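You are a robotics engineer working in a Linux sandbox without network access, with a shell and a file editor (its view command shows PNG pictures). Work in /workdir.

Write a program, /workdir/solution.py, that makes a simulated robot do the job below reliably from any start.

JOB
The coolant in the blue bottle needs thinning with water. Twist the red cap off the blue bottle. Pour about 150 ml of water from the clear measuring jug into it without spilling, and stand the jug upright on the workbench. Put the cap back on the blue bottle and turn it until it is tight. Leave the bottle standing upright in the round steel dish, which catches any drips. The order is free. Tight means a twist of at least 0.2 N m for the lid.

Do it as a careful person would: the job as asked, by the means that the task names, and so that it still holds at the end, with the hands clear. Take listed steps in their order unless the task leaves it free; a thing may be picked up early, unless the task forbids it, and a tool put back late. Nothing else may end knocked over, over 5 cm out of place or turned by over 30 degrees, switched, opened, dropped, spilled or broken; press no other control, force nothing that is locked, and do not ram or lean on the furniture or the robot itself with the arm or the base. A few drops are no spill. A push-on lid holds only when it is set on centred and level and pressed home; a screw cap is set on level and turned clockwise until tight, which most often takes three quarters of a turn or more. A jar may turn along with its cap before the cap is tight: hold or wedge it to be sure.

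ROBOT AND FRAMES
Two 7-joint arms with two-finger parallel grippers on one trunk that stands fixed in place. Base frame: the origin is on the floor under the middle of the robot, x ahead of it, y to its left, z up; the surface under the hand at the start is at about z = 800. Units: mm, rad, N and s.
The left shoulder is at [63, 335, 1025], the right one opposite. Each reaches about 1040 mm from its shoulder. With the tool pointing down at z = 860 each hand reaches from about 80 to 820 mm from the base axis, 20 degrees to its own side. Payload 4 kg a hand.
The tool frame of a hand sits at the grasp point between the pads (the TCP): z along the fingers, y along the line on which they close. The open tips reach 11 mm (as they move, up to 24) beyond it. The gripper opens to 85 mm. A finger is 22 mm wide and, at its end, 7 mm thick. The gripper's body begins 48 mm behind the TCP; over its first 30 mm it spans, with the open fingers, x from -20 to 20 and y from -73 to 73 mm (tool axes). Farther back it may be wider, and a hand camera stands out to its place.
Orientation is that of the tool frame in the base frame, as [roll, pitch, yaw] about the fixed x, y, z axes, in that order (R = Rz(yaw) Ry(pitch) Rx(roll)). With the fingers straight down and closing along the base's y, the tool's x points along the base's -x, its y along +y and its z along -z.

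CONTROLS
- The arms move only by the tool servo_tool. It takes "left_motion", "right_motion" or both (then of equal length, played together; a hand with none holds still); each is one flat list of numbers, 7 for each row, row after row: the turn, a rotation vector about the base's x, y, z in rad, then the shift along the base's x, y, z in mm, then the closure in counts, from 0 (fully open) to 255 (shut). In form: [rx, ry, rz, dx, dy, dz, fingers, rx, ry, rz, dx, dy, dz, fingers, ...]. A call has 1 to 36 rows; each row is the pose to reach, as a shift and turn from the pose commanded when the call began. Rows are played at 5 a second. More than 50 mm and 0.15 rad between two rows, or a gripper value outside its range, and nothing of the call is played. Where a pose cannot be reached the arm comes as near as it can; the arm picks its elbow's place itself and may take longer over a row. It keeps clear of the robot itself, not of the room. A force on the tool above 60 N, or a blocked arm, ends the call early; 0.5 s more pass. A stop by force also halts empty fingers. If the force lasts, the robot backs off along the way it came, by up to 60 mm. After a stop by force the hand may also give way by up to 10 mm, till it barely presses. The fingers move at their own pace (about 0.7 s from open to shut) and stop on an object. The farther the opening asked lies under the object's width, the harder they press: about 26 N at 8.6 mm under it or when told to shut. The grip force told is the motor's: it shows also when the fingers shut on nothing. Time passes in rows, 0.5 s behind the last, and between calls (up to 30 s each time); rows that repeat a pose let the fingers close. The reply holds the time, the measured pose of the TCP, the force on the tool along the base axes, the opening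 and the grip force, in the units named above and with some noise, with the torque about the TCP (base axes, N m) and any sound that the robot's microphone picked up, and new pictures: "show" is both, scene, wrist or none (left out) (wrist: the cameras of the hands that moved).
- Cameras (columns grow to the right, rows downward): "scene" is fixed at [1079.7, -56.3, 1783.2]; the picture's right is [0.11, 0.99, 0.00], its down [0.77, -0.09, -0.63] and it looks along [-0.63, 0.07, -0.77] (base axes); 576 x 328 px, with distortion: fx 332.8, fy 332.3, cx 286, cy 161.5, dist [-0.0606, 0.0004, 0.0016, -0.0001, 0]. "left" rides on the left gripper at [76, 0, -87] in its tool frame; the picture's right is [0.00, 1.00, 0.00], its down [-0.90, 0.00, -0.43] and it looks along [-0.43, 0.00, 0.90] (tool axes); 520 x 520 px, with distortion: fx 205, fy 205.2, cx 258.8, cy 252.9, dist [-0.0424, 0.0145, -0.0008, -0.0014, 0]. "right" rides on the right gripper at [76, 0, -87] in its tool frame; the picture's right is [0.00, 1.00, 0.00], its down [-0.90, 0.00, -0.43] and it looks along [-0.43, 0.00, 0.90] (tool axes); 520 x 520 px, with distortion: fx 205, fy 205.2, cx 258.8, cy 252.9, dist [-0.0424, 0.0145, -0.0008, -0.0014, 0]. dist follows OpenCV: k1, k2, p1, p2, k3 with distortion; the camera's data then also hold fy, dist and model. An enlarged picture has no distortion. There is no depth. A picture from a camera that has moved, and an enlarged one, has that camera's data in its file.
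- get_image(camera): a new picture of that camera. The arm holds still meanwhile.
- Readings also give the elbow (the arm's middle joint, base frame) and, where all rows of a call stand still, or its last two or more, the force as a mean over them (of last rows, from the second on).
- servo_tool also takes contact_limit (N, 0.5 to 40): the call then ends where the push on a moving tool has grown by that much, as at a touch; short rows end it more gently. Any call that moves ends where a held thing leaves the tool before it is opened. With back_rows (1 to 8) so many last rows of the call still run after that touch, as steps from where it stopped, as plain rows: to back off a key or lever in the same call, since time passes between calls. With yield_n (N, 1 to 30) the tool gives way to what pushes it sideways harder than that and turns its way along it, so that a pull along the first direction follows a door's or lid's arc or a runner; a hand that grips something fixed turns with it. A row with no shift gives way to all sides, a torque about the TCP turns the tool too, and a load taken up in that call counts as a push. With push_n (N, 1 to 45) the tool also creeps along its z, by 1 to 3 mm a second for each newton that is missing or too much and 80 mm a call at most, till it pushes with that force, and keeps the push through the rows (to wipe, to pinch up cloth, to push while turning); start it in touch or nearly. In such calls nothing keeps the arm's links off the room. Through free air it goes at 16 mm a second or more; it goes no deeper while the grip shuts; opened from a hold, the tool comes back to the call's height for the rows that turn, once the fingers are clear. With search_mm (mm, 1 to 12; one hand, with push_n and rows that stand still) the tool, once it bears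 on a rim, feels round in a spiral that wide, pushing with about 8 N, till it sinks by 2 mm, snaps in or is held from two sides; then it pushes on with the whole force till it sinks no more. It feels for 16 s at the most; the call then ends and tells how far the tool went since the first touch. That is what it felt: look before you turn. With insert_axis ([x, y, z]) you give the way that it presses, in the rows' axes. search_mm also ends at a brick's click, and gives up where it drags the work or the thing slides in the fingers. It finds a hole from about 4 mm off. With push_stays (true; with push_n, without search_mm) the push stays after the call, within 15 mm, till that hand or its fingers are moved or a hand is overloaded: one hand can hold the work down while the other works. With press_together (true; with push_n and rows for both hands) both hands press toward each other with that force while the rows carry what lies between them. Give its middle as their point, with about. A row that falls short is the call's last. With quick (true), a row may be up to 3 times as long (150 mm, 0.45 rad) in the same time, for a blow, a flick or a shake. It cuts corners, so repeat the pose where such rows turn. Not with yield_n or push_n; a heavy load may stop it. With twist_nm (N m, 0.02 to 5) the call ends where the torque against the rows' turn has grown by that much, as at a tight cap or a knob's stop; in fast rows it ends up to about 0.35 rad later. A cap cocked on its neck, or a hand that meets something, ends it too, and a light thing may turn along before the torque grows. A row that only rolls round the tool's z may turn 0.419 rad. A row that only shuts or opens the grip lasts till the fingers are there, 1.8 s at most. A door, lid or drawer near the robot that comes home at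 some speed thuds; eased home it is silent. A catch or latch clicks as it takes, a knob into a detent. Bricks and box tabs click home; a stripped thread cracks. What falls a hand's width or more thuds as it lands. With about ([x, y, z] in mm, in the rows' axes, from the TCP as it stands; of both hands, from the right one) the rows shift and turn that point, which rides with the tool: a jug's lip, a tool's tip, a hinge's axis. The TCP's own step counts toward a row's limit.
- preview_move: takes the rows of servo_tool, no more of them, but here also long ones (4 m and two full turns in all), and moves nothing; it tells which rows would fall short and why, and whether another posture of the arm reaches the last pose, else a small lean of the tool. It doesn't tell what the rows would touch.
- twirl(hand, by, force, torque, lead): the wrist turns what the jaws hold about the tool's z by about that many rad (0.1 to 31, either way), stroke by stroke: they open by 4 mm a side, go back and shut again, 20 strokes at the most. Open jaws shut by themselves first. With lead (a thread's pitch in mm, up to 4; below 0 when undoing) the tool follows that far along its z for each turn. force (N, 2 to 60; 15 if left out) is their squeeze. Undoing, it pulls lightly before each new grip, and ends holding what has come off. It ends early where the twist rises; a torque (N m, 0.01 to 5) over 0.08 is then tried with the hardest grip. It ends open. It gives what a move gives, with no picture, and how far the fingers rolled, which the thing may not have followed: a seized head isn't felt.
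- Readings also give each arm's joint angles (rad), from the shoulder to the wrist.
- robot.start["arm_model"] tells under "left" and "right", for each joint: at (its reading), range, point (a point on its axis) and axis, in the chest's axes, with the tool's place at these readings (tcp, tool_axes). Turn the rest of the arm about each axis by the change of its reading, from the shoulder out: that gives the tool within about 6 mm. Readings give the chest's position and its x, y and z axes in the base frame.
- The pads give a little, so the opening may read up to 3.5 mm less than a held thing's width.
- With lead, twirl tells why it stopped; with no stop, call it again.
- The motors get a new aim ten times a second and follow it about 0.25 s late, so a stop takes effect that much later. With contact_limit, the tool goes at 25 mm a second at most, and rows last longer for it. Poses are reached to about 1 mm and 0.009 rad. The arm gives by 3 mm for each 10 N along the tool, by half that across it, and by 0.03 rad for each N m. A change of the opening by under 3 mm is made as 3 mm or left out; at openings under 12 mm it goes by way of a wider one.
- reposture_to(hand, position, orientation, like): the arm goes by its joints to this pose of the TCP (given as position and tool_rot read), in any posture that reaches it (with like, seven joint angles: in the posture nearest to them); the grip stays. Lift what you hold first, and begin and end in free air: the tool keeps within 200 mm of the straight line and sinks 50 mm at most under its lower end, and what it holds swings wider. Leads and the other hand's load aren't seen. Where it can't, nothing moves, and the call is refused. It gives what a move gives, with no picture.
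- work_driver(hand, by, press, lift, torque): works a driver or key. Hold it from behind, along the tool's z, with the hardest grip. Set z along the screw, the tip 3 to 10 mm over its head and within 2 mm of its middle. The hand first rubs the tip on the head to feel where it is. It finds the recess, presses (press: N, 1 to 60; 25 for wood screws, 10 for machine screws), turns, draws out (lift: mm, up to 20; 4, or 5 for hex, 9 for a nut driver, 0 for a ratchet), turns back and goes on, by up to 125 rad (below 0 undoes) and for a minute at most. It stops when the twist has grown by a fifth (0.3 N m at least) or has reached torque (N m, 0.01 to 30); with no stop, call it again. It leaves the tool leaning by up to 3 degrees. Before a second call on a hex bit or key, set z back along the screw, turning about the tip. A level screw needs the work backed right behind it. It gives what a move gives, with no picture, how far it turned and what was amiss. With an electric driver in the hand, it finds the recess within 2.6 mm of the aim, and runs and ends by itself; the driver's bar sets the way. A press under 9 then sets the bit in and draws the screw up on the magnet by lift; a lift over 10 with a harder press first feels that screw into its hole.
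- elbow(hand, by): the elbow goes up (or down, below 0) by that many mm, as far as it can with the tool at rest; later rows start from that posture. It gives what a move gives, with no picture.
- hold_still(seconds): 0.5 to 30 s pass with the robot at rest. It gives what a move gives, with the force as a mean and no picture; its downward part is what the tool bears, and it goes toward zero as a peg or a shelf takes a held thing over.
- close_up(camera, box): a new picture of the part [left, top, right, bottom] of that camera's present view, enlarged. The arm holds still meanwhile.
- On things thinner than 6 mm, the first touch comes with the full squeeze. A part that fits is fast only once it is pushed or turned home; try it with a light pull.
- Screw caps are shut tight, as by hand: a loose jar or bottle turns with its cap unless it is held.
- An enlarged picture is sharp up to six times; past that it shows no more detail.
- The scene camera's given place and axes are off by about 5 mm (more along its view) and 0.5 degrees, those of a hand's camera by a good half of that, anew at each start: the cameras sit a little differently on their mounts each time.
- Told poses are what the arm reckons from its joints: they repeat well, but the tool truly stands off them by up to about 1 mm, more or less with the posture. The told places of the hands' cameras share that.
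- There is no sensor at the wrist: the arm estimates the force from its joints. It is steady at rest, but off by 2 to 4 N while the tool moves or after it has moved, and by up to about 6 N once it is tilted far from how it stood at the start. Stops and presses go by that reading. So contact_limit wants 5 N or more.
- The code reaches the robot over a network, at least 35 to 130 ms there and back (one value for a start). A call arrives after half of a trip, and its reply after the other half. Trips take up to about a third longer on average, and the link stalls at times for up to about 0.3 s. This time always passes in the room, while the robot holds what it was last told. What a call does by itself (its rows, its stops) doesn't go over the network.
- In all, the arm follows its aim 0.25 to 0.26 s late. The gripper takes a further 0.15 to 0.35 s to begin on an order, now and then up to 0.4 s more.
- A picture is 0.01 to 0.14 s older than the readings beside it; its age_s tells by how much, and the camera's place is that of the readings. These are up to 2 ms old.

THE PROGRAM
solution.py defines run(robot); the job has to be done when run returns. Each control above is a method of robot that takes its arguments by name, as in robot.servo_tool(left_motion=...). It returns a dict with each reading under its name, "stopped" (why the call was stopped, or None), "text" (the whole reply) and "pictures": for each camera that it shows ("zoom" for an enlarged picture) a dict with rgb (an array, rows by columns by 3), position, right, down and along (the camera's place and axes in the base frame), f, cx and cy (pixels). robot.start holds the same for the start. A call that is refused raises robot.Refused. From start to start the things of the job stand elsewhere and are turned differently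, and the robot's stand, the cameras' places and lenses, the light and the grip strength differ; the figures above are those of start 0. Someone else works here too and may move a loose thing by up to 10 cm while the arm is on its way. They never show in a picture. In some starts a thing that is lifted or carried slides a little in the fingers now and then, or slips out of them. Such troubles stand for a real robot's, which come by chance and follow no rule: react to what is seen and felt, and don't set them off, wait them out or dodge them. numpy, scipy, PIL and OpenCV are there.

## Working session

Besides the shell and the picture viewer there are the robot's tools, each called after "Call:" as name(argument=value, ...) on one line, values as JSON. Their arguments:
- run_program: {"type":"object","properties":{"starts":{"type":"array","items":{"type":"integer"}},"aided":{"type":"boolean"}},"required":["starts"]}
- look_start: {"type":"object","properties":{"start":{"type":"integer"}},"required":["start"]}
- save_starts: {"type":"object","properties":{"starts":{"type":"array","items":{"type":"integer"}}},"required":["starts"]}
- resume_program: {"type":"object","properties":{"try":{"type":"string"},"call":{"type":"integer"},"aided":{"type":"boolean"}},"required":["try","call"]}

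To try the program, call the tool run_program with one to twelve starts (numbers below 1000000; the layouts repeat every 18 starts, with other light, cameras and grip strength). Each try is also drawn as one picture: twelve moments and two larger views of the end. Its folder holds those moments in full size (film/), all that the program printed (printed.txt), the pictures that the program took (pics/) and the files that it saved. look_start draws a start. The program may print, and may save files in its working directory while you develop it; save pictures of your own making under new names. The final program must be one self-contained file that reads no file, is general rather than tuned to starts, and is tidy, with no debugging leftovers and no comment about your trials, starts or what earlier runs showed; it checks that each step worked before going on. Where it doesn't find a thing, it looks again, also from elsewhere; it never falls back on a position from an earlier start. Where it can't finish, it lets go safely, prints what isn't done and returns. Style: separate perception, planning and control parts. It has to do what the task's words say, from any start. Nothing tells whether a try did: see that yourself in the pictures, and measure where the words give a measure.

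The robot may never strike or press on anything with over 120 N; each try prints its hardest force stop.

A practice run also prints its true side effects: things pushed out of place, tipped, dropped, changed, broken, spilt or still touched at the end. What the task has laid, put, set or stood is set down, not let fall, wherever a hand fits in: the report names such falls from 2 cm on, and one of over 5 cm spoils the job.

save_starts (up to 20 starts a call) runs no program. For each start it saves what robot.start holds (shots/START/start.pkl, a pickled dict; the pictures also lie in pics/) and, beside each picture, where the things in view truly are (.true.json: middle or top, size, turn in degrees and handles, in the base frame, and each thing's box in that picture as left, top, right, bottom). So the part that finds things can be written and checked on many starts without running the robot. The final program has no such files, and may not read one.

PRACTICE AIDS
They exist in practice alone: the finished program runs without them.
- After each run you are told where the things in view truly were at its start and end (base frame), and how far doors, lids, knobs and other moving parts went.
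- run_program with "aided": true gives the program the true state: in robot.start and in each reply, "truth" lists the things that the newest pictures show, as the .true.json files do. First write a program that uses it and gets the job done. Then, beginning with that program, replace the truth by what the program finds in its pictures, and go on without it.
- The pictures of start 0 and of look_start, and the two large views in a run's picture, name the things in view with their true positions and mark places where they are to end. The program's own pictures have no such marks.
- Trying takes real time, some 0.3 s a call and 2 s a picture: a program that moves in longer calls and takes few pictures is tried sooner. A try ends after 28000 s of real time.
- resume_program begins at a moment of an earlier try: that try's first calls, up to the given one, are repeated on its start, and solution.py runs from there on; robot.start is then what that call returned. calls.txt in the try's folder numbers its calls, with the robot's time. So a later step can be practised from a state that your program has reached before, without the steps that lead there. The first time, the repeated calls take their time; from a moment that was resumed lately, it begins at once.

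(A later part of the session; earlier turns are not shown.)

```bash
cd /workdir && cat src/10_head.py src/20_perception.py
```

```text
"""Thin the coolant: uncap the bottle, pour 150 ml of water in, recap it, stand it in the dish.

Units are mm, degrees, N and ml; places are in the base frame unless said otherwise.
"""
import math
import warnings
from contextlib import suppress
from dataclasses import dataclass
from functools import cached_property, partial
from itertools import product

import cv2
import numpy as np
from scipy.ndimage import distance_transform_edt, map_coordinates
from scipy.optimize import least_squares
from scipy.spatial.transform import Rotation

# ----------------------------------------------------------------------------------------------
# The job and the shapes of its things
# ----------------------------------------------------------------------------------------------

DOSE = 150.0
BENCH = 800.0

CAP_HEIGHT = 22.0
CAP_SKIRT = (19.1, -2.1), (19.65, -22.8)  # radius and height under the top, at its upper and lower end
BOTTLE_LENGTH, BOTTLE_WIDTH = 117.0, 58.0
SHOULDER_HEIGHT, MOUTH_HEIGHT, BOTTLE_HEIGHT = 145.0, 223.0, 226.0

DISH_RADIUS, DISH_HEIGHT, DISH_FLOOR = 74.0, 42.0, 14.0

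# The jug's own frame: origin under the middle of its body, x toward the spout, z up.
JUG_HEIGHT, JUG_FLOOR, RIM_RADIUS = 145.0, 4.8, 58.2
SPOUT_LENGTH, SPOUT_WIDTH, SPOUT_DEPTH = 12.1, 17.0, 27.0
HANDLE_REACH, HANDLE_TOP, HANDLE_WIDTH = 100.0, 135.0, 21.0
LIP = np.array([72.5, 0.0, 144.5])
FLOW_HEAD = 8.4  # how high the water stands over the lip when it has all but stopped running

UP = np.array([0.0, 0.0, 1.0])


class Failed(Exception):
    """A step did not work and cannot be put right."""


def unit(v):
    return np.asarray(v, float) / np.linalg.norm(v)


def wrap(angle):
    return (angle + 180.0) % 360.0 - 180.0


def at(xy, z):
    return np.array([xy[0], xy[1], z], float)


def toward(angle):
    return np.array([math.cos(math.radians(angle)), math.sin(math.radians(angle)), 0.0])


def bearing(v):
    return math.degrees(math.atan2(v[1], v[0]))


def gap(a, b):
    """Distance between two places as seen from above."""
    return math.hypot(a[0] - b[0], a[1] - b[1])


def rotation(vector):
    return Rotation.from_rotvec(vector).as_matrix()


def turn_between(old, new):
    return Rotation.from_matrix(new @ old.T).as_rotvec()


def tilt_of(axes):
    return math.degrees(math.acos(np.clip(axes[2, 2], -1, 1)))


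def about_y(angle):
    return rotation([0.0, math.radians(angle), 0.0])


def about_z(angle):
    return rotation([0.0, 0.0, math.radians(angle)])


def ring(radius, z, count=72):
    a = np.arange(count) * 2 * np.pi / count
    return np.column_stack([radius * np.cos(a), radius * np.sin(a), np.full(count, float(z))])


def jug_inner_radius(height):
    return 47.4 + 0.063 * height


def spout_bulge(count):
    return SPOUT_LENGTH * np.exp(-(wrap(np.arange(count) * 360.0 / count) / SPOUT_WIDTH) ** 2)


def jug_shell():
    """The jug's outside without the handle, as a stack of rings."""
    rings = [ring(46.5, 0.0, 120), ring(49.1, 1.0, 120)]
    for z in np.linspace(2.9, JUG_HEIGHT + 0.4, 58):
        flare = 1.06 * max(1 - (JUG_HEIGHT - z) / SPOUT_DEPTH, 0)
        rings.append(ring(50.4 + 0.066 * z + flare * spout_bulge(120), z, 120))
    return np.array(rings)


def cap_shell():
    """The cap's outside, as a stack of rings under the middle of its top."""
    profile = [(17.3, 0.0), (18.6, -0.7), *np.linspace((19.1, -2.0), (19.5, -19.0), 16), (20.0, -20.5), (19.7, -CAP_HEIGHT)]
    return np.array([ring(radius, z, 120) for radius, z in profile])


def jug_rim(count=180):
    """The rim's middle line and its outward normals, in the jug's frame."""
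    points = ring(RIM_RADIUS + spout_bulge(count), JUG_HEIGHT, count)
    normals = np.cross(np.roll(points, -1, 0) - np.roll(points, 1, 0), UP)
    return points, normals / np.linalg.norm(normals, axis=1, keepdims=True)


@dataclass
class Bottle:
    place: np.ndarray
    yaw: float
    foot: float = BENCH

    @property
    def top(self):
        return at(self.place, self.foot + BOTTLE_HEIGHT)

    def hull(self):
        """Points whose hull is the standing bottle."""
        circle = ring(1.0, 0.0, 24)
        body = np.sign(circle) * np.abs(circle) ** 0.4 * [BOTTLE_LENGTH / 2, BOTTLE_WIDTH / 2, 0]
        points = np.vstack([body, body + SHOULDER_HEIGHT * UP, body * [0.7, 0.85, 0] + 185 * UP,
                            cap_shell()[1] + BOTTLE_HEIGHT * UP])
        return points @ about_z(self.yaw).T + at(self.place, self.foot)


@dataclass
class Jug:
    place: np.ndarray
    yaw: float
    score: float


# ----------------------------------------------------------------------------------------------
# Perception: from pictures to places
# ----------------------------------------------------------------------------------------------

def read_pixels(image, pixels):
    return map_coordinates(image, [pixels[..., 1], pixels[..., 0]], order=1, cval=np.nan)


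class Mount:
    """How far a hand camera truly sits off its given place: shift and turn in its own axes."""

    def __init__(self):
        self.error = np.zeros(6)


class View:
    """A picture with the geometry of its camera."""

    def __init__(self, picture, mount):
        self.picture, self.mount = picture, mount
        self.focal = np.array([picture["f"], picture.get("fy", picture["f"])], float)
        self.centre = np.array([picture["cx"], picture["cy"]], float)
        self.dist = picture.get("dist")
        given = np.column_stack([picture["right"], picture["down"], picture["along"]])
        self.given_axes = Rotation.from_matrix(given).as_matrix()

    @property
    def origin(self):
        return self.picture["position"] + self.given_axes @ self.mount.error[:3]

    @property
    def axes(self):
        return self.given_axes @ rotation(self.mount.error[3:])

    def _distortion(self, xy):
        k1, k2, p1, p2, k3 = self.dist
        x, y = xy[..., 0], xy[..., 1]
        r2 = x * x + y * y
        radial = r2 * (k1 + r2 * (k2 + r2 * k3))
        return np.stack([x * radial + 2 * p1 * x * y + p2 * (r2 + 2 * x * x),
                         y * radial + p1 * (r2 + 2 * y * y) + 2 * p2 * x * y], -1)

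    def project(self, points):
        local = (np.asarray(points) - self.origin) @ self.axes
        xy = np.clip(local[..., :2] / np.maximum(local[..., 2:], 1e-3), -2.5, 2.5)
        if self.dist is not None:
            xy = xy + self._distortion(xy)
        return xy * self.focal + self.centre

    def rays(self, pixels):
        xy = seen = (np.asarray(pixels, float) - self.centre) / self.focal
        for _ in range(0 if self.dist is None else 8):
            xy = seen - self._distortion(xy)
        return np.concatenate([xy, np.ones_like(xy[..., :1])], -1) @ self.axes.T

    def on_plane(self, pixels, z):
        rays, origin = self.rays(pixels), self.origin
        return origin + rays * (z - origin[2]) / rays[..., 2:]

    def scale(self, point):
        """Pixels for each mm at a point."""
        return self.focal[0] / max((point - self.origin) @ self.axes[:, 2], 1.0)

    def sample(self, image, points):
        """An image's values where these points show; NaN outside the picture."""
        return read_pixels(image, self.project(points))

    def silhouette(self, points):
        mask = np.zeros(self.smooth.shape[:2], np.uint8)
        hull = cv2.convexHull(np.round(self.project(points) * 8).astype(np.int32))
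        return cv2.fillConvexPoly(mask, hull, 1, shift=3)

    def change_since(self, before):
        """How much brighter each pixel is than in an earlier picture from the same place."""
        height, width = self.smooth.shape[:2]
        pixels = np.stack(np.meshgrid(np.arange(width), np.arange(height)), -1)
        where = np.float32(before.project(before.origin + 1000 * self.rays(pixels)))
        old = cv2.remap(before.smooth, where, None, cv2.INTER_LINEAR, borderMode=cv2.BORDER_REPLICATE)
        exposure = np.median((self.smooth + 5) / (old + 5))
        return cv2.GaussianBlur(np.log((self.smooth + 40) / (exposure * old + 40)).mean(2), (0, 0), 1.0)

    @cached_property
    def smooth(self):
        rgb = np.asarray(self.picture["rgb"], np.float32)
        return cv2.GaussianBlur(rgb, (0, 0), 1.0 if self.dist is None else 0.6)

    @cached_property
    def red(self):
        r, g, b = cv2.split(self.smooth)
        return np.minimum(r - g, r - 2 * g + b) / (r + g + b + 30)

    @cached_property
    def blue(self):
        r, g, b = cv2.split(self.smooth)
        return np.minimum(b - r, 2 * (b - g)) / (r + g + b + 30)

    @cached_property
    def haze(self):
        """Blue against yellow: low on wood, raised by clear plastic, water and steel."""
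        r, g, b = cv2.split(self.smooth)
        return np.minimum((b + 2) / ((r + g) / 2 + 2), 1.2)

    @cached_property
    def light(self):
        return np.log(self.smooth.mean(2) + 12)

    @cached_property
    def warmth(self):
        """Red against green: higher on wood than on steel or on the floor."""
        r, g, _ = cv2.split(cv2.GaussianBlur(self.smooth, (0, 0), 0.7))
        return np.log((r + 2) / (g + 2))

    @cached_property
    def fingers(self):
        """Where the camera's own gripper hides the room."""
        dark = (self.smooth.max(2) < 75) & (self.haze > 0.8)
        dark[:int(self.centre[1])] = False
        _, labels = cv2.connectedComponents(dark.astype(np.uint8))
        own = np.isin(labels, labels[-10:]) & dark
        return cv2.dilate(own.astype(np.uint8), np.ones((15, 15), np.uint8)) > 0


class Grid:
    """A square of the room as seen from straight above."""

    def __init__(self, centre, half, step):
        self.step = step
        ticks = np.arange(-half, half + step / 2, step)
        self.xy = np.stack(np.meshgrid(ticks + centre[0], ticks + centre[1], indexing="ij"), -1)

    def points(self, z):
        return np.concatenate([self.xy, np.full_like(self.xy[..., :1], z)], -1)

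    def band_mean(self, image, inner, outer):
        """Round each cell, the mean of the known values between two radii, and their share."""
        n = int(outer / self.step) + 1
        radius = np.hypot(*np.mgrid[-n:n + 1, -n:n + 1]) * self.step
        kernel = ((radius >= inner) & (radius <= outer)).astype(np.float32)
        kernel /= kernel.sum()
        known = np.isfinite(image).astype(np.float32)
        share = cv2.filter2D(known, -1, kernel, borderType=cv2.BORDER_CONSTANT)
        total = cv2.filter2D(np.nan_to_num(image).astype(np.float32), -1, kernel,
                             borderType=cv2.BORDER_CONSTANT)
        return total / np.maximum(share, 1e-3), share

    def peaks(self, score, floor, spacing, count):
        score, found = score.copy(), []
        while len(found) < count and score.max() > floor:
            place = self.xy[np.unravel_index(score.argmax(), score.shape)]
            found.append(place)
            score[np.linalg.norm(self.xy - place, axis=-1) < spacing] = -np.inf
        return found


def blobs(mask, least):
    contours, _ = cv2.findContours(mask.astype(np.uint8), cv2.RETR_EXTERNAL, cv2.CHAIN_APPROX_NONE)
    return [c[:, 0].astype(float) for c in contours if cv2.contourArea(c) >= least]


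def peak_offsets(profiles, offsets):
    """For each profile, where it peaks and how high."""
    profiles = np.nan_to_num(profiles)
    rows = np.arange(len(profiles))
    k = profiles[:, 1:-1].argmax(1) + 1
    before, top, after = profiles[rows, k - 1], profiles[rows, k], profiles[rows, k + 1]
    fraction = np.clip(0.5 * (after - before) / np.maximum(2 * top - before - after, 1e-6), -1, 1)
    return offsets[k] + fraction * (offsets[1] - offsets[0]), top


# The cap and the bottle

@dataclass
class Sighting:
    top: np.ndarray
    contour: np.ndarray
    view: View


def cap_misfit(view, contour, top):
    """How far the rays of a contour pass outside an upright cap with this top."""
    radii, heights = zip(*CAP_SKIRT)
    upper, lower = (view.on_plane(contour, top[2] + z)[:, :2] - top[:2] for z in heights)
    along = lower - upper
    share = np.clip(-(upper * along).sum(1) / np.maximum((along * along).sum(1), 1e-9), 0, 1)
    return np.linalg.norm(upper + share[:, None] * along, axis=1) - np.interp(share, (0, 1), radii)


def find_caps(view, top_z):
    """Every red thing that has the outline of the cap with its top at this height."""
    caps = []
    for contour in blobs(cv2.morphologyEx(np.uint8(view.red > 0.1), cv2.MORPH_CLOSE, np.ones((3, 3))), 25):
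        if view.rays(contour)[:, 2].max() > -0.3:
            continue
        guess = view.on_plane(contour.mean(0), top_z - CAP_HEIGHT / 2)
        size = math.sqrt(cv2.contourArea(np.float32(contour))) / view.scale(guess)
        if not 20 < size < 70:
            continue
        contour = contour[::len(contour) // 120 + 1]
        fit = least_squares(lambda xy: cap_misfit(view, contour, at(xy, top_z)), guess[:2],
                            loss="cauchy", f_scale=1.0)
        if np.mean(np.abs(fit.fun) < 2.0 + 1.0 / view.scale(guess)) > 0.6:
            caps.append((at(fit.x, top_z), contour))
    return caps


def find_bottle(view, foot=BENCH):
    """The red cap that stands on a blue body, and how that body is turned."""
    blue = view.blue > 0.1
    best = None
    for top, contour in find_caps(view, foot + BOTTLE_HEIGHT):
        def overlap(yaw):
            inside = view.silhouette(Bottle(top, yaw, foot).hull()) > 0
            return (blue[inside].sum() - 0.2 * inside.sum()) / view.scale(top) ** 2
        coarse = max(range(0, 180, 10), key=overlap)
        yaws = coarse + np.arange(-10, 11.0)
        scores = np.array([overlap(yaw) for yaw in yaws])
        if scores.max() > 300 and (best is None or scores.max() > best[0]):
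            best = scores.max(), Bottle(top[:2], yaws[scores > 0.99 * scores.max()].mean(), foot)


def calibrate(mount, sightings):
    """Find a camera's mount error from outlines of one cap, seen from several sides."""
    spread = np.array([3.0, 3.0, 4.0, 0.006, 0.006, 0.006])
    top = sightings[0].top

    def residuals(x):
        mount.error = x[:6] * spread
        place = at(x[6:], top[2])
        outlines = [cap_misfit(sighting.view, sighting.contour, place) for sighting in sightings]
        return np.concatenate(outlines + [0.5 * x[:6]])

    fit = least_squares(residuals, np.r_[mount.error / spread, top[:2]], loss="soft_l1", f_scale=0.5)
    residuals(fit.x)
    return fit.x[6:], np.median(np.abs(fit.fun))


# The jug and the dish

def grey_discs(view, grid, radius):
    """How much each cell looks like the middle of a grey disc that lies a little over wood."""
    hidden = view.fingers | (view.blue > 0.1)
    image = view.sample(np.where(hidden, np.nan, view.haze), grid.points(BENCH + DISH_HEIGHT))
    core, _ = grid.band_mean(image, 0, 0.6 * radius)
    inside, seen_inside = grid.band_mean(image, 0.6 * radius, radius - 4)
    outside, seen_outside = grid.band_mean(image, radius + 4, radius + 18)
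    seen = np.clip(3 * np.minimum(seen_inside, seen_outside) - 1, 0, 1)
    return seen * (np.minimum(core, inside) - outside)


def likely_dishes(view, grid):
    return grid.peaks(grey_discs(view, grid, DISH_RADIUS), 0.1, 80, 3)


def likely_jugs(view, grid):
    """Places where there may be a disc of water, smaller than the dish."""
    water, dish = grey_discs(view, grid, jug_inner_radius(DISH_HEIGHT)), grey_discs(view, grid, DISH_RADIUS)
    for place in grid.peaks(dish, 0.18, 80, 1):
        water[np.linalg.norm(grid.xy - place, axis=-1) < DISH_RADIUS + 20] = 0
    return grid.peaks(water, 0.04, 60, 8)


def rim_ridge(view, points, normals):
    """How much paler the picture is on a line than on both sides of it."""
    side = normals * max(2.2, 1.5 / view.scale(points.reshape(-1, 3).mean(0)))
    ridges = [view.sample(image, points) - np.maximum(view.sample(image, points - side), view.sample(image, points + side))
              for image in (view.haze, 0.3 * view.light)]
    return np.nan_to_num(np.maximum(*ridges))


def find_jug(view, near, reach, yaws=np.arange(0, 360, 3.0)):
    """Fit the rim, with its spout, and the handle to a close view from above."""
    z = BENCH + JUG_HEIGHT
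    grid = Grid(near, reach + 70, 1.0)
    image = np.nan_to_num(view.sample(view.haze, grid.points(z)), nan=1.0).astype(np.float32)
    ridge = np.minimum(cv2.morphologyEx(image, cv2.MORPH_TOPHAT, np.ones((6, 6))), 0.06)
    votes = (grid.band_mean(ridge, RIM_RADIUS - 1.5, RIM_RADIUS + 1.5)[0]
             - grid.band_mean(ridge, RIM_RADIUS + 3, RIM_RADIUS + 7)[0])
    votes[np.linalg.norm(grid.xy - near[:2], axis=-1) > reach] = -1
    fits = [fit_jug(view, place, yaws) for place in grid.peaks(votes, 0.0, 10, 3)]
    best = max(fits, key=lambda jug: jug.score, default=None)
    return best if best and best.score > 0.5 else None


def fit_jug(view, place, yaws):
    rim, normals = jug_rim()
    offsets = np.arange(-4, 4.1, 0.25)
    along = np.linspace(RIM_RADIUS + 8, HANDLE_REACH - 10, 8)
    handle = np.stack(np.meshgrid(-along, [-16, -6, 0, 6, 16], [HANDLE_TOP], indexing="ij"), -1)[:, :, 0]

    def profiles(place, yaw, part=slice(None)):
        turn = about_z(yaw)
        outward = (normals[part] @ turn.T)[:, None]
        line = (rim[part] @ turn.T + at(place, BENCH))[:, None]
        return rim_ridge(view, line + offsets[:, None] * outward, outward)

    def evidence(yaw):
        spout = np.clip(profiles(place, yaw, np.arange(-8, 9))[:, 8:-8].max(1), 0, 0.04).mean()
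        grey = view.sample(view.haze, handle @ about_z(yaw).T + at(place, BENCH))
        raised = np.nan_to_num(grey[:, 1:4].mean(1) - np.maximum(grey[:, 0], grey[:, 4]))
        return spout + 0.5 * np.clip(raised, -0.03, 0.08).mean()

    yaw = max(yaws, key=evidence)
    for _ in range(3):
        shift, height = peak_offsets(profiles(place, yaw), offsets)
        turn = about_z(yaw)
        outward, line = normals @ turn.T, rim @ turn.T
        lever = np.cross(line, outward)[:, 2] * math.pi / 180
        terms = np.column_stack([outward[:, :2], lever, np.ones(len(rim))])
        weight = np.clip(height / 0.03, 0, 1)
        fit = least_squares(lambda x: weight * (terms @ x - shift), np.zeros(4), loss="cauchy", f_scale=0.3)
        place, yaw = place + fit.x[:2], yaw + fit.x[2]
    score = np.mean((height > 0.012) & (np.abs(terms @ fit.x - shift) < 0.8))
    return Jug(place, wrap(yaw), score)


def find_dish(view, near, reach):
    """The middle of the dish's rim in a close view."""
    grid = Grid(near, reach + 100, 2.0)
    image = view.sample(view.haze, grid.points(BENCH + DISH_HEIGHT))
    votes = (grid.band_mean(image, DISH_RADIUS - 10, DISH_RADIUS - 2)[0]
             - grid.band_mean(image, DISH_RADIUS + 2, DISH_RADIUS + 10)[0])
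    votes[np.linalg.norm(grid.xy - near[:2], axis=-1) > reach] = -1
    fits = [fit_dish(view, place) for place in [near[:2], *grid.peaks(votes, 0.0, 15, 3)]]
    place, share = max(fits, key=lambda fit: fit[1])
    return place if share > 0.4 else None


def fit_dish(view, place):
    """The middle of a rim that lies about there, and the share of that rim that is seen."""
    outward = ring(1.0, 0.0, 120)
    offsets = np.arange(-8, 8.1, 0.5)
    terms = np.column_stack([outward[:, :2], np.ones(len(outward))])
    image = np.where(view.blue > 0.1, np.nan, view.haze)
    for _ in range(3):
        grey = view.sample(image, outward[:, None] * (DISH_RADIUS + offsets)[:, None] + at(place, BENCH + DISH_HEIGHT))
        shift, height = peak_offsets(grey[:, :-6] - grey[:, 6:], offsets[3:-3])
        weight = np.clip(height / 0.15, 0, 1)
        fit = least_squares(lambda x: np.r_[weight * (terms @ x - shift), x[2]], np.zeros(3), loss="cauchy", f_scale=0.7)
        place = place + fit.x[:2]
    return place, np.mean((height > 0.06) & (np.abs(terms @ fit.x - shift) < 1.5))


# Things seen from the side

def outline(view, shell):
    """Which points of a stack of rings lie on its outline, and the way outward there in the picture."""
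    mask = np.max([view.silhouette(np.vstack(pair)) for pair in zip(shell, shell[1:])], axis=0)
    pixels = view.project(np.vstack(shell))
    depth = read_pixels(distance_transform_edt(mask), pixels)
    near_edge = np.argsort(depth)[:np.sum(depth < 1.5)]
    chosen = near_edge[np.unique(pixels[near_edge] // 5, axis=0, return_index=True)[1]]
    slopes = np.gradient(cv2.GaussianBlur(np.float32(mask), (0, 0), 3))
    outward = -np.column_stack([read_pixels(slope, pixels[chosen]) for slope in slopes[::-1]])
    return chosen, outward / np.maximum(np.linalg.norm(outward, axis=1, keepdims=True), 1e-9)


def align(view, presence, shell, origin, axes, reach):
    """Fit a shell that is seen about along its y to an image of where it shows.

    It is sought within a reach along its x and z and round its y. Returns its shift and turn in
    its own axes, and the share of its outline that was found.
    """
    spread = np.array([reach[0], 3.0, reach[1], 0.005, math.radians(reach[2]), 0.005])
    scale = view.scale(origin)
    offsets = np.arange(-5, 5.1, 0.25) * scale

    def placed(points, motion):
        return (points @ rotation(motion[3:]).T + motion[:3]) @ axes.T + origin

    def contrast(motion):
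        pixels = view.project(placed(points, motion))
        band = np.arange(1, 8)[:, None, None] * scale * outward
        return np.nan_to_num(read_pixels(presence, pixels - band) - read_pixels(presence, pixels + band)).mean()

    def misfit(motion):
        return ((view.project(placed(points, motion)) - edge) * outward).sum(1) / scale

    def residuals(x):
        error = 2 * misfit(x * spread)
        return np.r_[np.clip(2 * height, 0, 1) * np.sign(error) * np.sqrt(np.log1p(error ** 2)), 2 * x]

    motion = np.zeros(6)
    for first in (True, False, False, False):
        chosen, outward = outline(view, placed(shell, motion))
        points = np.vstack(shell)[chosen]
        if len(points) < 20:
            return motion, 0.0
        if first:
            ranges = [np.arange(-limit, limit + 1, 2.0) for limit in reach]
            motion = max((np.array([x, 0, z, 0, math.radians(turn), 0]) for x, z, turn in product(*ranges)), key=contrast)
            continue
        pixels = view.project(placed(points, motion))
        sums = np.cumsum(read_pixels(presence, pixels[:, None] + offsets[:, None] * outward[:, None]), 1)
        steps = (2 * sums[:, 6:-6] - sums[:, :-12] - sums[:, 12:]) / 6
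        shift, height = peak_offsets(steps, offsets[6:-6] + scale / 8)
        edge = pixels + shift[:, None] * outward
        motion = least_squares(residuals, motion / spread).x * spread
    return motion, np.mean((np.abs(misfit(motion)) < 1) & (height > 0.15))


def find_cap_from_side(view, top, seated):
    """How far the cap is off a place, across the view, and the turn by which it leans.

    None if it is not about there. The far side of a seated cap is hidden by the neck.
    """
    axes = about_z(bearing(top - view.origin) - 90)
    shell = cap_shell()[:, 60:] if seated else cap_shell()
    motion, share = align(view, np.clip(5 * view.red - 0.5, 0, 1), shell, top, axes, (10, 16, 12))
    return (axes @ motion[:3], axes[:, 1] * motion[4]) if share > 0.55 else None


def find_held_jug(view, change, origin, axes, pivot):
    """How the jug has shifted and turned across the view, about a point of its own; None if it is not seen."""
    presence = np.tanh(np.abs(change) / 0.05)
    motion, share = align(view, presence, jug_shell() - pivot, origin + axes @ pivot, axes, (8, 22, 6))
    return motion * [1, 0, 1, 0, 1, 0] if share > 0.55 else None


def water_level(view, change, origin, axes):
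    """Height of the water's edge in the upright jug; None if no clear edge is seen.

    The edge that is taken is the upper one in the picture: on the near wall where it lies over
    the camera, else on the far wall.
    """
    facing = bearing(view.origin - origin)
    outward = np.array([toward(facing + a) for a in np.arange(-50, 51, 2.0)])
    heights = np.arange(8, 90, 0.25)
    radii = np.where(origin[2] + heights > view.origin[2], 1, -1) * jug_inner_radius(heights)
    wall = view.sample(change, origin + outward[:, None] * radii[:, None] + heights[:, None] * axes[:, 2])
    drop = np.clip(np.nan_to_num(wall[:, :-6] - wall[:, 6:]), -0.06, 0.06).mean(0)
    (level,), (contrast,) = peak_offsets(drop[None], heights[3:-3])
    return level if contrast > 0.02 else None


# The bench

class BenchMap:
    """Where the bench is bare wood, the bottle left aside."""

    def __init__(self, views, bottle):
        self.grid = grid = Grid(bottle.place, 450, 5.0)
        cells = grid.points(BENCH)
        distance = np.linalg.norm(grid.xy - bottle.place, axis=-1)
        bare, taken = distance < 130, np.zeros(distance.shape, bool)
        for view in views:
            hidden = view.fingers | (cv2.dilate(view.silhouette(bottle.hull()), np.ones((17, 17))) > 0)
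            warmth = view.sample(np.where(hidden, np.nan, view.warmth), cells)
            wood = np.nanpercentile(warmth[distance < 200], 55)
            bare |= np.isfinite(warmth)
            light = view.sample(np.where(hidden, np.nan, view.light), cells)
            dark = cv2.morphologyEx(np.uint8(light < grid.band_mean(light, 10, 30)[0] - 0.25), cv2.MORPH_OPEN, np.ones((2, 2)))
            taken |= (warmth < wood - 0.065) | (warmth > wood + 0.25) | (dark > 0)
        count, labels = cv2.connectedComponents(np.uint8(taken))
        taken &= np.bincount(labels.ravel(), minlength=count)[labels] > 4
        bulky = cv2.morphologyEx(np.uint8(taken), cv2.MORPH_OPEN, np.ones((7, 7)))
        self._clear = distance_transform_edt(bare & ~taken) * grid.step
        self._clear_of_bulk = distance_transform_edt(bulky == 0) * grid.step

    def _look_up(self, table, places):
        index = (np.asarray(places)[..., :2] - self.grid.xy[0, 0]) / self.grid.step
        return map_coordinates(table, [index[..., 0], index[..., 1]], order=1, cval=0.0)

    def room(self, places):
        """How far bare wood reaches round these places."""
        return self._look_up(self._clear, places)

    def headroom(self, places):
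        """The same, with slim things that lie flat counted as bare."""
        return self._look_up(self._clear_of_bulk, places)

    def rule_out(self, place):
        self._clear = np.minimum(self._clear, np.linalg.norm(self.grid.xy - place, axis=-1))
```

```bash
cd /workdir && cat src/30_planning.py src/40_control.py
```

```text
# ----------------------------------------------------------------------------------------------
# Planning: from places to poses of the tool
# ----------------------------------------------------------------------------------------------

SAFE_HEIGHT = BENCH + BOTTLE_HEIGHT + 55
LOOK_HEIGHT = BENCH + 430
SIDE_HEADING = -95.0
POUR_YAW = 180.0
JUG_CARRY, JUG_SHOW = 90.0, 155.0
BOTTLE_CARRY, OVER_DISH = CAP_HEIGHT + 10, DISH_HEIGHT + CAP_HEIGHT  # clear even if the cap slides in the fingers


def tool_axes(heading, lean=0.0):
    """Fingers down and the camera toward the heading; a lean swings the fingers that way."""
    return about_z(heading) @ about_y(-lean) @ np.diag([1.0, -1.0, -1.0])


def swing_and_heading(axes):
    """Split tool axes into a swing away from straight down and a heading."""
    sideways = np.cross(-UP, axes[:, 2])
    swing = sideways / np.sinc(math.acos(np.clip(-axes[2, 2], -1, 1)) / math.pi)
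    return swing, bearing(rotation(-swing) @ axes[:, 0])


def cap_pose(top, heading, lean=0.0):
    """The pose in which the pads lie on the sides of a cap, clear of what is under it."""
    axes = tool_axes(heading, lean)
    return top + (0.06 * lean - 9.0) * UP - 11.0 * axes[:, 2], axes


def cap_seating_pose(tool, held_top, lean, top):
    """The pose that brings a held cap level and to its place, as far as the fingers let it be off."""
    closing, level = tool[1][:, 1], rotation(-lean)
    offset = tool[0] - held_top
    return top + level @ (offset - (offset @ closing) * closing), level @ tool[1]


def side_pose(bottle, back=0.0):
    """The level pose that takes the bottle's flat faces from the left, camera on top."""
    heading = SIDE_HEADING + wrap(2 * (bottle.yaw - SIDE_HEADING)) / 2
    return at(bottle.place, BENCH + 122) - (32 + back) * toward(heading), tool_axes(heading, 90)


def subdivide(start, poses, speed, spin):
    """Poses a fifth of a second apart that lead from a start through the given ones."""
    steps = [start]
    for position, axes in poses:
        origin, base = steps[-1]
        shift, turn = position - origin, turn_between(base, axes)
        seconds = max(np.linalg.norm(shift) / speed, math.degrees(np.linalg.norm(turn)) / spin, 0.1)
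        count = math.ceil(5 * seconds - 1e-6)
        steps += [(origin + k * shift, rotation(k * turn) @ base) for k in np.arange(1, count + 1) / count]
    return steps[1:]


class Reach:
    """What an arm can reach, and how its wrist is wound there."""

    def __init__(self, start, name):
        model = start["arm_model"][name]
        joints = np.array(model["point"]) @ np.array(start["chest axes"]) + start["chest position"]
        local = np.array(model["point"])
        self.shoulder = at(joints[0], joints[1, 2])
        self.span = np.linalg.norm(joints[3] - joints[1]) + np.linalg.norm(joints[5] - joints[3]) - 25
        self.hand = np.linalg.norm(local[5] - model["tcp"])
        self.sense = 1 if name == "right" else -1

    def allows(self, position, axes):
        return np.linalg.norm(position - self.hand * axes[:, 2] - self.shoulder) < self.span

    def outward(self, place):
        return bearing(np.asarray(place)[:2] - self.shoulder[:2])

    def plain_posture(self, joints, position, axes):
        """Joint angles near these that have the whole arm in one upright plane."""
        outward = math.radians(self.outward(position))
        ahead = math.cos(joints[0] - self.sense * outward)
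        wound = math.radians(wrap(swing_and_heading(axes)[1] - self.outward(position)))
        return self.sense * outward, joints[1] * ahead, 0.0, joints[3], 0.0, joints[5], self.sense * wound

    def sweep(self, start, end, roll):
        """Poses between two, turning the way that keeps the last joint, now at roll, in range."""
        (swing0, heading0), (swing1, heading1) = swing_and_heading(start[1]), swing_and_heading(end[1])
        wound = self.sense * math.degrees(roll)
        wound += wrap(heading0 - self.outward(start[0]) - wound)
        target = wrap(heading1 - self.outward(end[0]))
        count = 2 + int(abs(target - wound) / 7 + np.linalg.norm(swing1 - swing0) / 0.15)
        poses = []
        for k in np.linspace(0, 1, count)[1:]:
            position = start[0] + k * (end[0] - start[0])
            heading = self.outward(position) + wound + k * (target - wound)
            poses.append((position, rotation(swing0 + k * (swing1 - swing0)) @ tool_axes(heading)))
        return poses

    def viewpoint(self, target, camera, height):
        """The pose that puts the camera over a target, or as nearly over it as the arm allows."""
        offset, along = camera
        heading = self.outward(target)
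        for back in range(0, 400, 15):
            lean = math.degrees(math.atan2(-along[0], along[2]) + math.atan2(back, height - BENCH))
            axes = tool_axes(heading, lean)
            position = at(target, height) - back * toward(heading) - axes @ offset
            if self.allows(position, axes):
                return position, axes
        return None

    def least_lean(self, tops, heading):
        """The least lean with which the hand gets to all these cap tops."""
        for lean in range(0, 50, 5):
            if all(self.allows(*cap_pose(top, heading, lean)) for top in tops):
                return lean
        raise Failed("the bottle's place is out of reach")


def from_segment(points, a, b):
    """Distance of points from a line segment, as seen from above."""
    points, a, along = points[..., :2], a[:2], (b - a)[:2]
    share = np.clip((points - a) @ along / max(along @ along, 1e-9), 0, 1)
    return np.linalg.norm(points - a - share[..., None] * along, axis=-1)


def from_jug(points, jug):
    middle, ahead = at(jug.place, 0), toward(jug.yaw)
    body = from_segment(points, middle, middle + 14 * ahead) - RIM_RADIUS - 2
    return np.minimum(body, from_segment(points, middle, middle - (HANDLE_REACH - 10) * ahead) - 12)


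def from_held_bottle(points, bottle):
    """Distance from the bottle and from the hand that holds it by its side."""
    middle, ahead = at(bottle.place, 0), side_pose(bottle)[1][:, 2]
    body = from_segment(points, middle - 32 * ahead, middle + 32 * ahead) - 33
    return np.minimum(body, from_segment(points, middle - 110 * ahead, middle - 400 * ahead) - 75)


def handy_place(left, right):
    return (left.shoulder + right.shoulder)[:2] / 2 + [420, 20]


def choose_work_spot(bench, jug, left, right):
    """Bare bench for the bottle that suits both arms and leaves room round the jug."""
    handy = handy_place(left, right)
    spots = Grid(handy, 120, 10.0).xy.reshape(-1, 2)
    cost = (np.linalg.norm(spots - handy, axis=1)
            + 3 * np.maximum(290 - np.linalg.norm(spots - jug.place, axis=1), 0)
            + 10 * np.maximum(75 - bench.room(spots), 0))
    for spot in spots[cost.argsort()]:
        shown = JugHold.planned().standing(PourSite(spot).gauge, POUR_YAW, JUG_SHOW)
        if bench.room(spot[None])[0] > 50 and right.allows(at(spot, SAFE_HEIGHT), tool_axes(0)) and right.allows(*shown):
            return spot
    raise Failed("there is no free place to work")


def hand_clearance(places, heading, bottle, jug):
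    """The least gap between a hand that points down at these places and the tall things."""
    outline = [(x, y, 0) for x, y in [(0, 0), (-45, 0), (-25, 70), (25, 70), (-25, -70), (25, -70),
                                      (60, 45), (60, -45), (100, 40), (100, -40), (100, 0)]]
    points = places[:, None] + (np.array(outline) @ about_z(heading).T)[:, :2]
    return np.minimum(from_held_bottle(points, bottle), from_jug(points, jug)).min(1)


def choose_cap_spot(bench, bottle, jug, reach):
    """Bare bench for the cap, with the hand's heading there."""
    spots = Grid(bottle.place, 260, 10.0).xy.reshape(-1, 2)
    spots = spots[[reach.allows(at(spot, SAFE_HEIGHT), tool_axes(0)) for spot in spots]]
    best = (-np.inf,)
    for heading in reach.outward(bottle.place) + np.arange(-135, 121, 15):
        merit = (np.minimum(hand_clearance(spots, heading, bottle, jug), 50)
                 + 2 * np.minimum(bench.room(spots) - 60, 0) - 0.02 * np.linalg.norm(spots - bottle.place, axis=1))
        if merit.max() > best[0]:
            best = merit.max(), spots[merit.argmax()], heading
    if best[0] < 0:
        raise Failed("there is no free place for the cap")
    return best[1:]


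def choose_cap_heading(place, bottle, jug, reach):
    headings = reach.outward(place) + np.arange(-150, 151, 10)
    room = np.array([hand_clearance(place[None, :2], heading, bottle, jug)[0] for heading in headings])
    if room.max() < 0:
        raise Failed("the hand has no room at the cap")
    return headings[(np.minimum(room, 50) - 0.02 * np.abs(headings - reach.outward(place))).argmax()]


def choose_route(start, end, bench, jug):
    """Places to pass so that a bottle carried low keeps away from the jug and, if it can, over bare wood."""
    def cost(via):
        line = np.vstack([np.linspace(start, via, 15), np.linspace(via, end, 15)])
        between = (np.linalg.norm(line - end, axis=1) > DISH_RADIUS + 90) & (np.linalg.norm(line - start, axis=1) > 60)
        return (gap(start, via) + gap(via, end) + 3 * np.maximum(100 - from_jug(line, jug), 0).sum()
                + 0.5 * np.maximum(75 - bench.headroom(line), 0)[between].sum()
                + 0.3 * np.maximum(65 - bench.room(line), 0)[between].sum())

    middle = (start + end) / 2
    return [min(Grid(middle, 150, 15.0).xy.reshape(-1, 2), key=lambda via: cost(via) + 0.05 * gap(via, middle)), end]


def choose_approach(start, dish, bench, jug, short=190):
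    """The same, up to a place short of the dish from which it is in full view."""
    route = []
    for place in choose_route(start, dish, bench, jug):
        line = np.linspace(start, place, 100)
        near = np.linalg.norm(line - dish, axis=1) < short
        if near.any():
            return route + [line[near.argmax()]] if near.argmax() else route
        route.append(start := place)


@dataclass
class JugHold:
    """The tool's pose in the jug's frame: one finger inside the wall, one behind the handle."""
    position: np.ndarray
    axes: np.ndarray

    @classmethod
    def planned(cls):
        return cls(np.array([-77.0, 0.0, 108.0]), tool_axes(-90))

    @property
    def slide(self):
        return np.linalg.norm(self.position - self.planned().position)

    def after(self, motion):
        """The hold once the jug has shifted and turned about the grip."""
        back = rotation(-motion[3:])
        return JugHold(self.position - back @ motion[:3], back @ self.axes)

    def jug_pose(self, tool):
        axes = tool[1] @ self.axes.T
        return tool[0] - axes @ self.position, axes

    def standing(self, place, yaw, lift=0.0):
        return at(place, BENCH + lift) + about_z(yaw) @ self.position, about_z(yaw) @ self.axes

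    def pouring(self, lip, tilt):
        jug = about_z(POUR_YAW) @ about_y(tilt)
        return lip + jug @ (self.position - LIP), jug @ self.axes


def easy_yaw(jug, reach):
    """The yaw nearest to the jug's own at which the wrist that holds it keeps off its stops."""
    position, axes = JugHold.planned().standing(jug.place, jug.yaw)
    wound = wrap(swing_and_heading(axes)[1] - reach.outward(position))
    return jug.yaw + np.clip(wound, -168, 168) - wound


class PourSite:
    """The places round the open bottle at which the jug is looked at and tipped."""

    def __init__(self, place):
        self.mouth = at(place, BENCH + MOUTH_HEIGHT)
        self.behind = -toward(POUR_YAW)
        self.gauge = self.mouth + 100 * self.behind + 250 * toward(POUR_YAW + 90)
        self.waiting_lip = self.mouth + 10 * self.behind + 24 * UP
        self.gauge_frame = self.gauge + 38 * UP + 5 * self.behind, 135
        self.mouth_frame = self.mouth + 55 * self.behind - 25 * UP, 85

    def way_in(self, hold, tilt):
        """From the upright jug at the gauging place to the tilted one, its lip just short of the mouth."""
        lip = at(self.gauge, BENCH + JUG_SHOW) + about_z(POUR_YAW) @ LIP
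        return [hold.pouring(lip + k * (self.waiting_lip - lip), tilt * math.sin(k * math.pi / 2))
                for k in np.linspace(0, 1, 12)]

    def tipping(self, hold, first, last):
        """Poses with the lip over the mouth, from one tilt to another."""
        return [hold.pouring(self.mouth + 3.5 * self.behind + (14 + 0.5 * max(52 - tilt, 0)) * UP, tilt)
                for tilt in np.linspace(first, last, 5)]


def volume_at_level(level):
    heights = np.linspace(JUG_FLOOR, level, 50)
    return np.mean(np.pi * jug_inner_radius(heights) ** 2) * (level - JUG_FLOOR) / 1000


def tilt_that_keeps(volume, head):
    """The tilt at which this much water stands that high over the lip."""
    heights = np.arange(JUG_FLOOR + 0.25, JUG_HEIGHT, 0.5)
    radius = jug_inner_radius(heights)
    tilts = np.radians(np.arange(85.0, 5.0, -0.5))[:, None]
    edge = LIP[0] - ((LIP[2] - heights) * np.cos(tilts) + head) / np.sin(tilts)
    half = np.arccos(np.clip(edge / radius, -1, 1))
    kept = (radius ** 2 * (half - np.sin(half) * np.cos(half))).sum(1) * 0.5 / 1000
    return math.degrees(np.interp(volume, kept, tilts[:, 0]))


def next_tilt(volume, keep, last_tilt):
    """The tilt that leaves so much water, raised by as much as the last pour fell short."""
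    lag = 0.0 if last_tilt is None else np.clip(last_tilt - tilt_that_keeps(volume, FLOW_HEAD), 0.0, 2.0)
    return tilt_that_keeps(keep, FLOW_HEAD) + lag


# ----------------------------------------------------------------------------------------------
# Control: moving the arms and taking pictures
# ----------------------------------------------------------------------------------------------

OPEN, SHUT = 0, 255
MAX_ROWS = 36


class Interrupted(Failed):
    """A move ended early."""


class FellShort(Interrupted):
    """The arm did not get to a pose."""


class Arm:
    """One arm with its gripper and camera."""

    def __init__(self, robot, readings, name):
        self.robot, self.readings, self.name = robot, readings, name
        self.reach = Reach(robot.start, name)
        self.mount = Mount()
        self.closure = OPEN
        self.first_view = first = View(robot.start["pictures"][name], self.mount)
        self.camera_offset = (first.origin - self.position) @ self.axes
        self.camera_axes = self.axes.T @ first.axes

    def read(self, key):
        return np.array(self.readings[f"{self.name}_{key}"], float)

    @property
    def position(self):
        return self.read("position")

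    @property
    def axes(self):
        return Rotation.from_euler("xyz", self.read("tool_rot")).as_matrix()

    @property
    def pose(self):
        return self.position, self.axes

    @property
    def loaded(self):
        return self.closure == SHUT and self.read("opening") > 10

    def holds(self, width, slack=4.0):
        return self.loaded and abs(self.read("opening") - width) < slack

    def _note(self, reply):
        self.readings.update({key: value for key, value in reply.items() if value is not None})
        return reply.get("stopped")

    def _servo(self, rows, **options):
        motion = {f"{self.name}_motion": [float(x) for row in rows for x in (*row, self.closure)]}
        return self._note(self.robot.servo_tool(**motion, **options))

    def _play(self, poses, speed, spin, **options):
        """Go through poses at no more than these speeds; tell why it was stopped, if it was."""
        loaded = self.loaded
        while poses:
            poses = subdivide(self.pose, poses, speed, spin)
            rows = [np.r_[turn_between(self.axes, axes), position - self.position]
                    for position, axes in poses[:MAX_ROWS]]
            count = next((k for k, row in enumerate(rows) if np.linalg.norm(row[:3]) > 2.8), len(rows))
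            stopped = self._servo(rows[:count], **options)
            if stopped or loaded and not self.loaded:
                return stopped or "the load has left the fingers"
            position, axes = poses[count - 1]
            if np.linalg.norm(position - self.position) > 12 or np.linalg.norm(turn_between(self.axes, axes)) > 0.12:
                raise FellShort(f"the {self.name} hand fell short of its pose")
            poses = poses[count:]
        return None

    def follow(self, poses, speed=200.0, spin=36.0):
        stopped = self._play(poses, speed, spin)
        if stopped:
            raise Interrupted(stopped)

    def move(self, position, axes=None, speed=200.0, spin=36.0):
        self.follow([(position, self.axes if axes is None else axes)], speed, spin)

    def rise(self, by, speed=200.0):
        self.move(self.position + by * UP, speed=speed)

    def feel(self, position, axes=None, speed=25.0, limit=7.0):
        """Go toward a pose and stop at a touch; tell whether there was one."""
        pose = position, self.axes if axes is None else axes
        return bool(self._play([pose], speed, 20.0, contact_limit=limit))

    def lower(self, height, limit=5.0):
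        """Lower a load that should land with the tool at this height; tell whether it landed.

        A touch that comes early counts only if a second one follows at once.
        """
        if self.position[2] > height + 60:
            self.move(at(self.position, height + 50), speed=60)
        last = math.inf
        while self.feel(at(self.position, height - 12), speed=15, limit=limit):
            if self.position[2] < height + 4 or self.position[2] > last - 3:
                return True
            last = self.position[2]
        return False

    def feel_round(self):
        """Press lightly on a rim and circle till what is held sinks over it."""
        self._servo([np.zeros(6)] * 5, push_n=8.0, search_mm=4.0)

    def sweep(self, position, axes, speed=200.0, spin=36.0):
        self.follow(self.reach.sweep(self.pose, (position, axes), self.read("joint angles")[6]), speed, spin)

    def travel(self, position, axes):
        """Go up over everything on the bench, and across to over a pose."""
        if self.position[2] < SAFE_HEIGHT - 15:
            self.move(at(self.position, SAFE_HEIGHT - 10))
        self.sweep(at(position, max(position[2], SAFE_HEIGHT - 10)), axes)

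    def fly(self, position, axes, most_twist=0.3):
        """Take the empty hand to a high pose, and undo twist that would bring the shoulder to its stop."""
        with suppress(FellShort):
            self.travel(position, axes)
        joints = self.read("joint angles")
        if abs(joints[2]) > most_twist:
            with suppress(self.robot.Refused):
                self.reposture(position, axes, self.reach.plain_posture(joints, position, axes))

    def reposture(self, position, axes, like):
        with warnings.catch_warnings():
            warnings.simplefilter("ignore")
            angles = Rotation.from_matrix(axes).as_euler("xyz")
        stopped = self._note(self.robot.reposture_to(
            hand=self.name, position=position.tolist(), orientation=angles.tolist(), like=list(like)))
        if stopped:
            raise Interrupted(stopped)

    def keep_elbow_up(self):
        lack = BENCH + 220 - self.read("elbow")[2]
        if lack > 20:
            self._note(self.robot.elbow(hand=self.name, by=float(lack)))

    def grip(self, closure):
        self.closure = closure
        self._servo([np.zeros(6)] * 2)

    def let_go_and_rise(self, closure=OPEN):
        self.grip(closure)
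        with suppress(FellShort):
            self.rise(45, speed=100)

    def twirl(self, **options):
        """Turn what lies between the jaws; tell why the turning ended."""
        stopped = self._note(self.robot.twirl(hand=self.name, **options))
        self.closure = SHUT if self.read("gripper_force") > 5 else OPEN
        return stopped or ""

    def wait(self, seconds):
        self._note(self.robot.hold_still(seconds=seconds))

    def look(self):
        return View(self.robot.get_image(camera=self.name)["pictures"][self.name], self.mount)

    def look_closely(self, point, radius):
        """An enlarged picture of what lies within a radius of a point."""
        axes = self.axes @ self.camera_axes
        lens = View(dict(self.first_view.picture, position=self.position + self.axes @ self.camera_offset,
                         right=axes[:, 0], down=axes[:, 1], along=axes[:, 2]), self.mount)
        size = np.array(self.first_view.picture["rgb"].shape[1::-1])
        half = int(np.clip(radius * lens.scale(point), 30, size.min() / 2 - 1))
        middle = np.clip(np.round(lens.project(point)), half, size - half).astype(int)
        box = [*(middle - half).tolist(), *(middle + half).tolist()]
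        return View(self.robot.close_up(camera=self.name, box=box)["pictures"]["zoom"], self.mount)

    def go_to_look(self, place, height=LOOK_HEIGHT):
        """Bring the empty hand's camera over a place; tell whether the arm gets there."""
        pose = self.reach.viewpoint(place, (self.camera_offset, self.camera_axes[:, 2]), height)
        if pose:
            self.fly(*pose)
        return pose is not None
```

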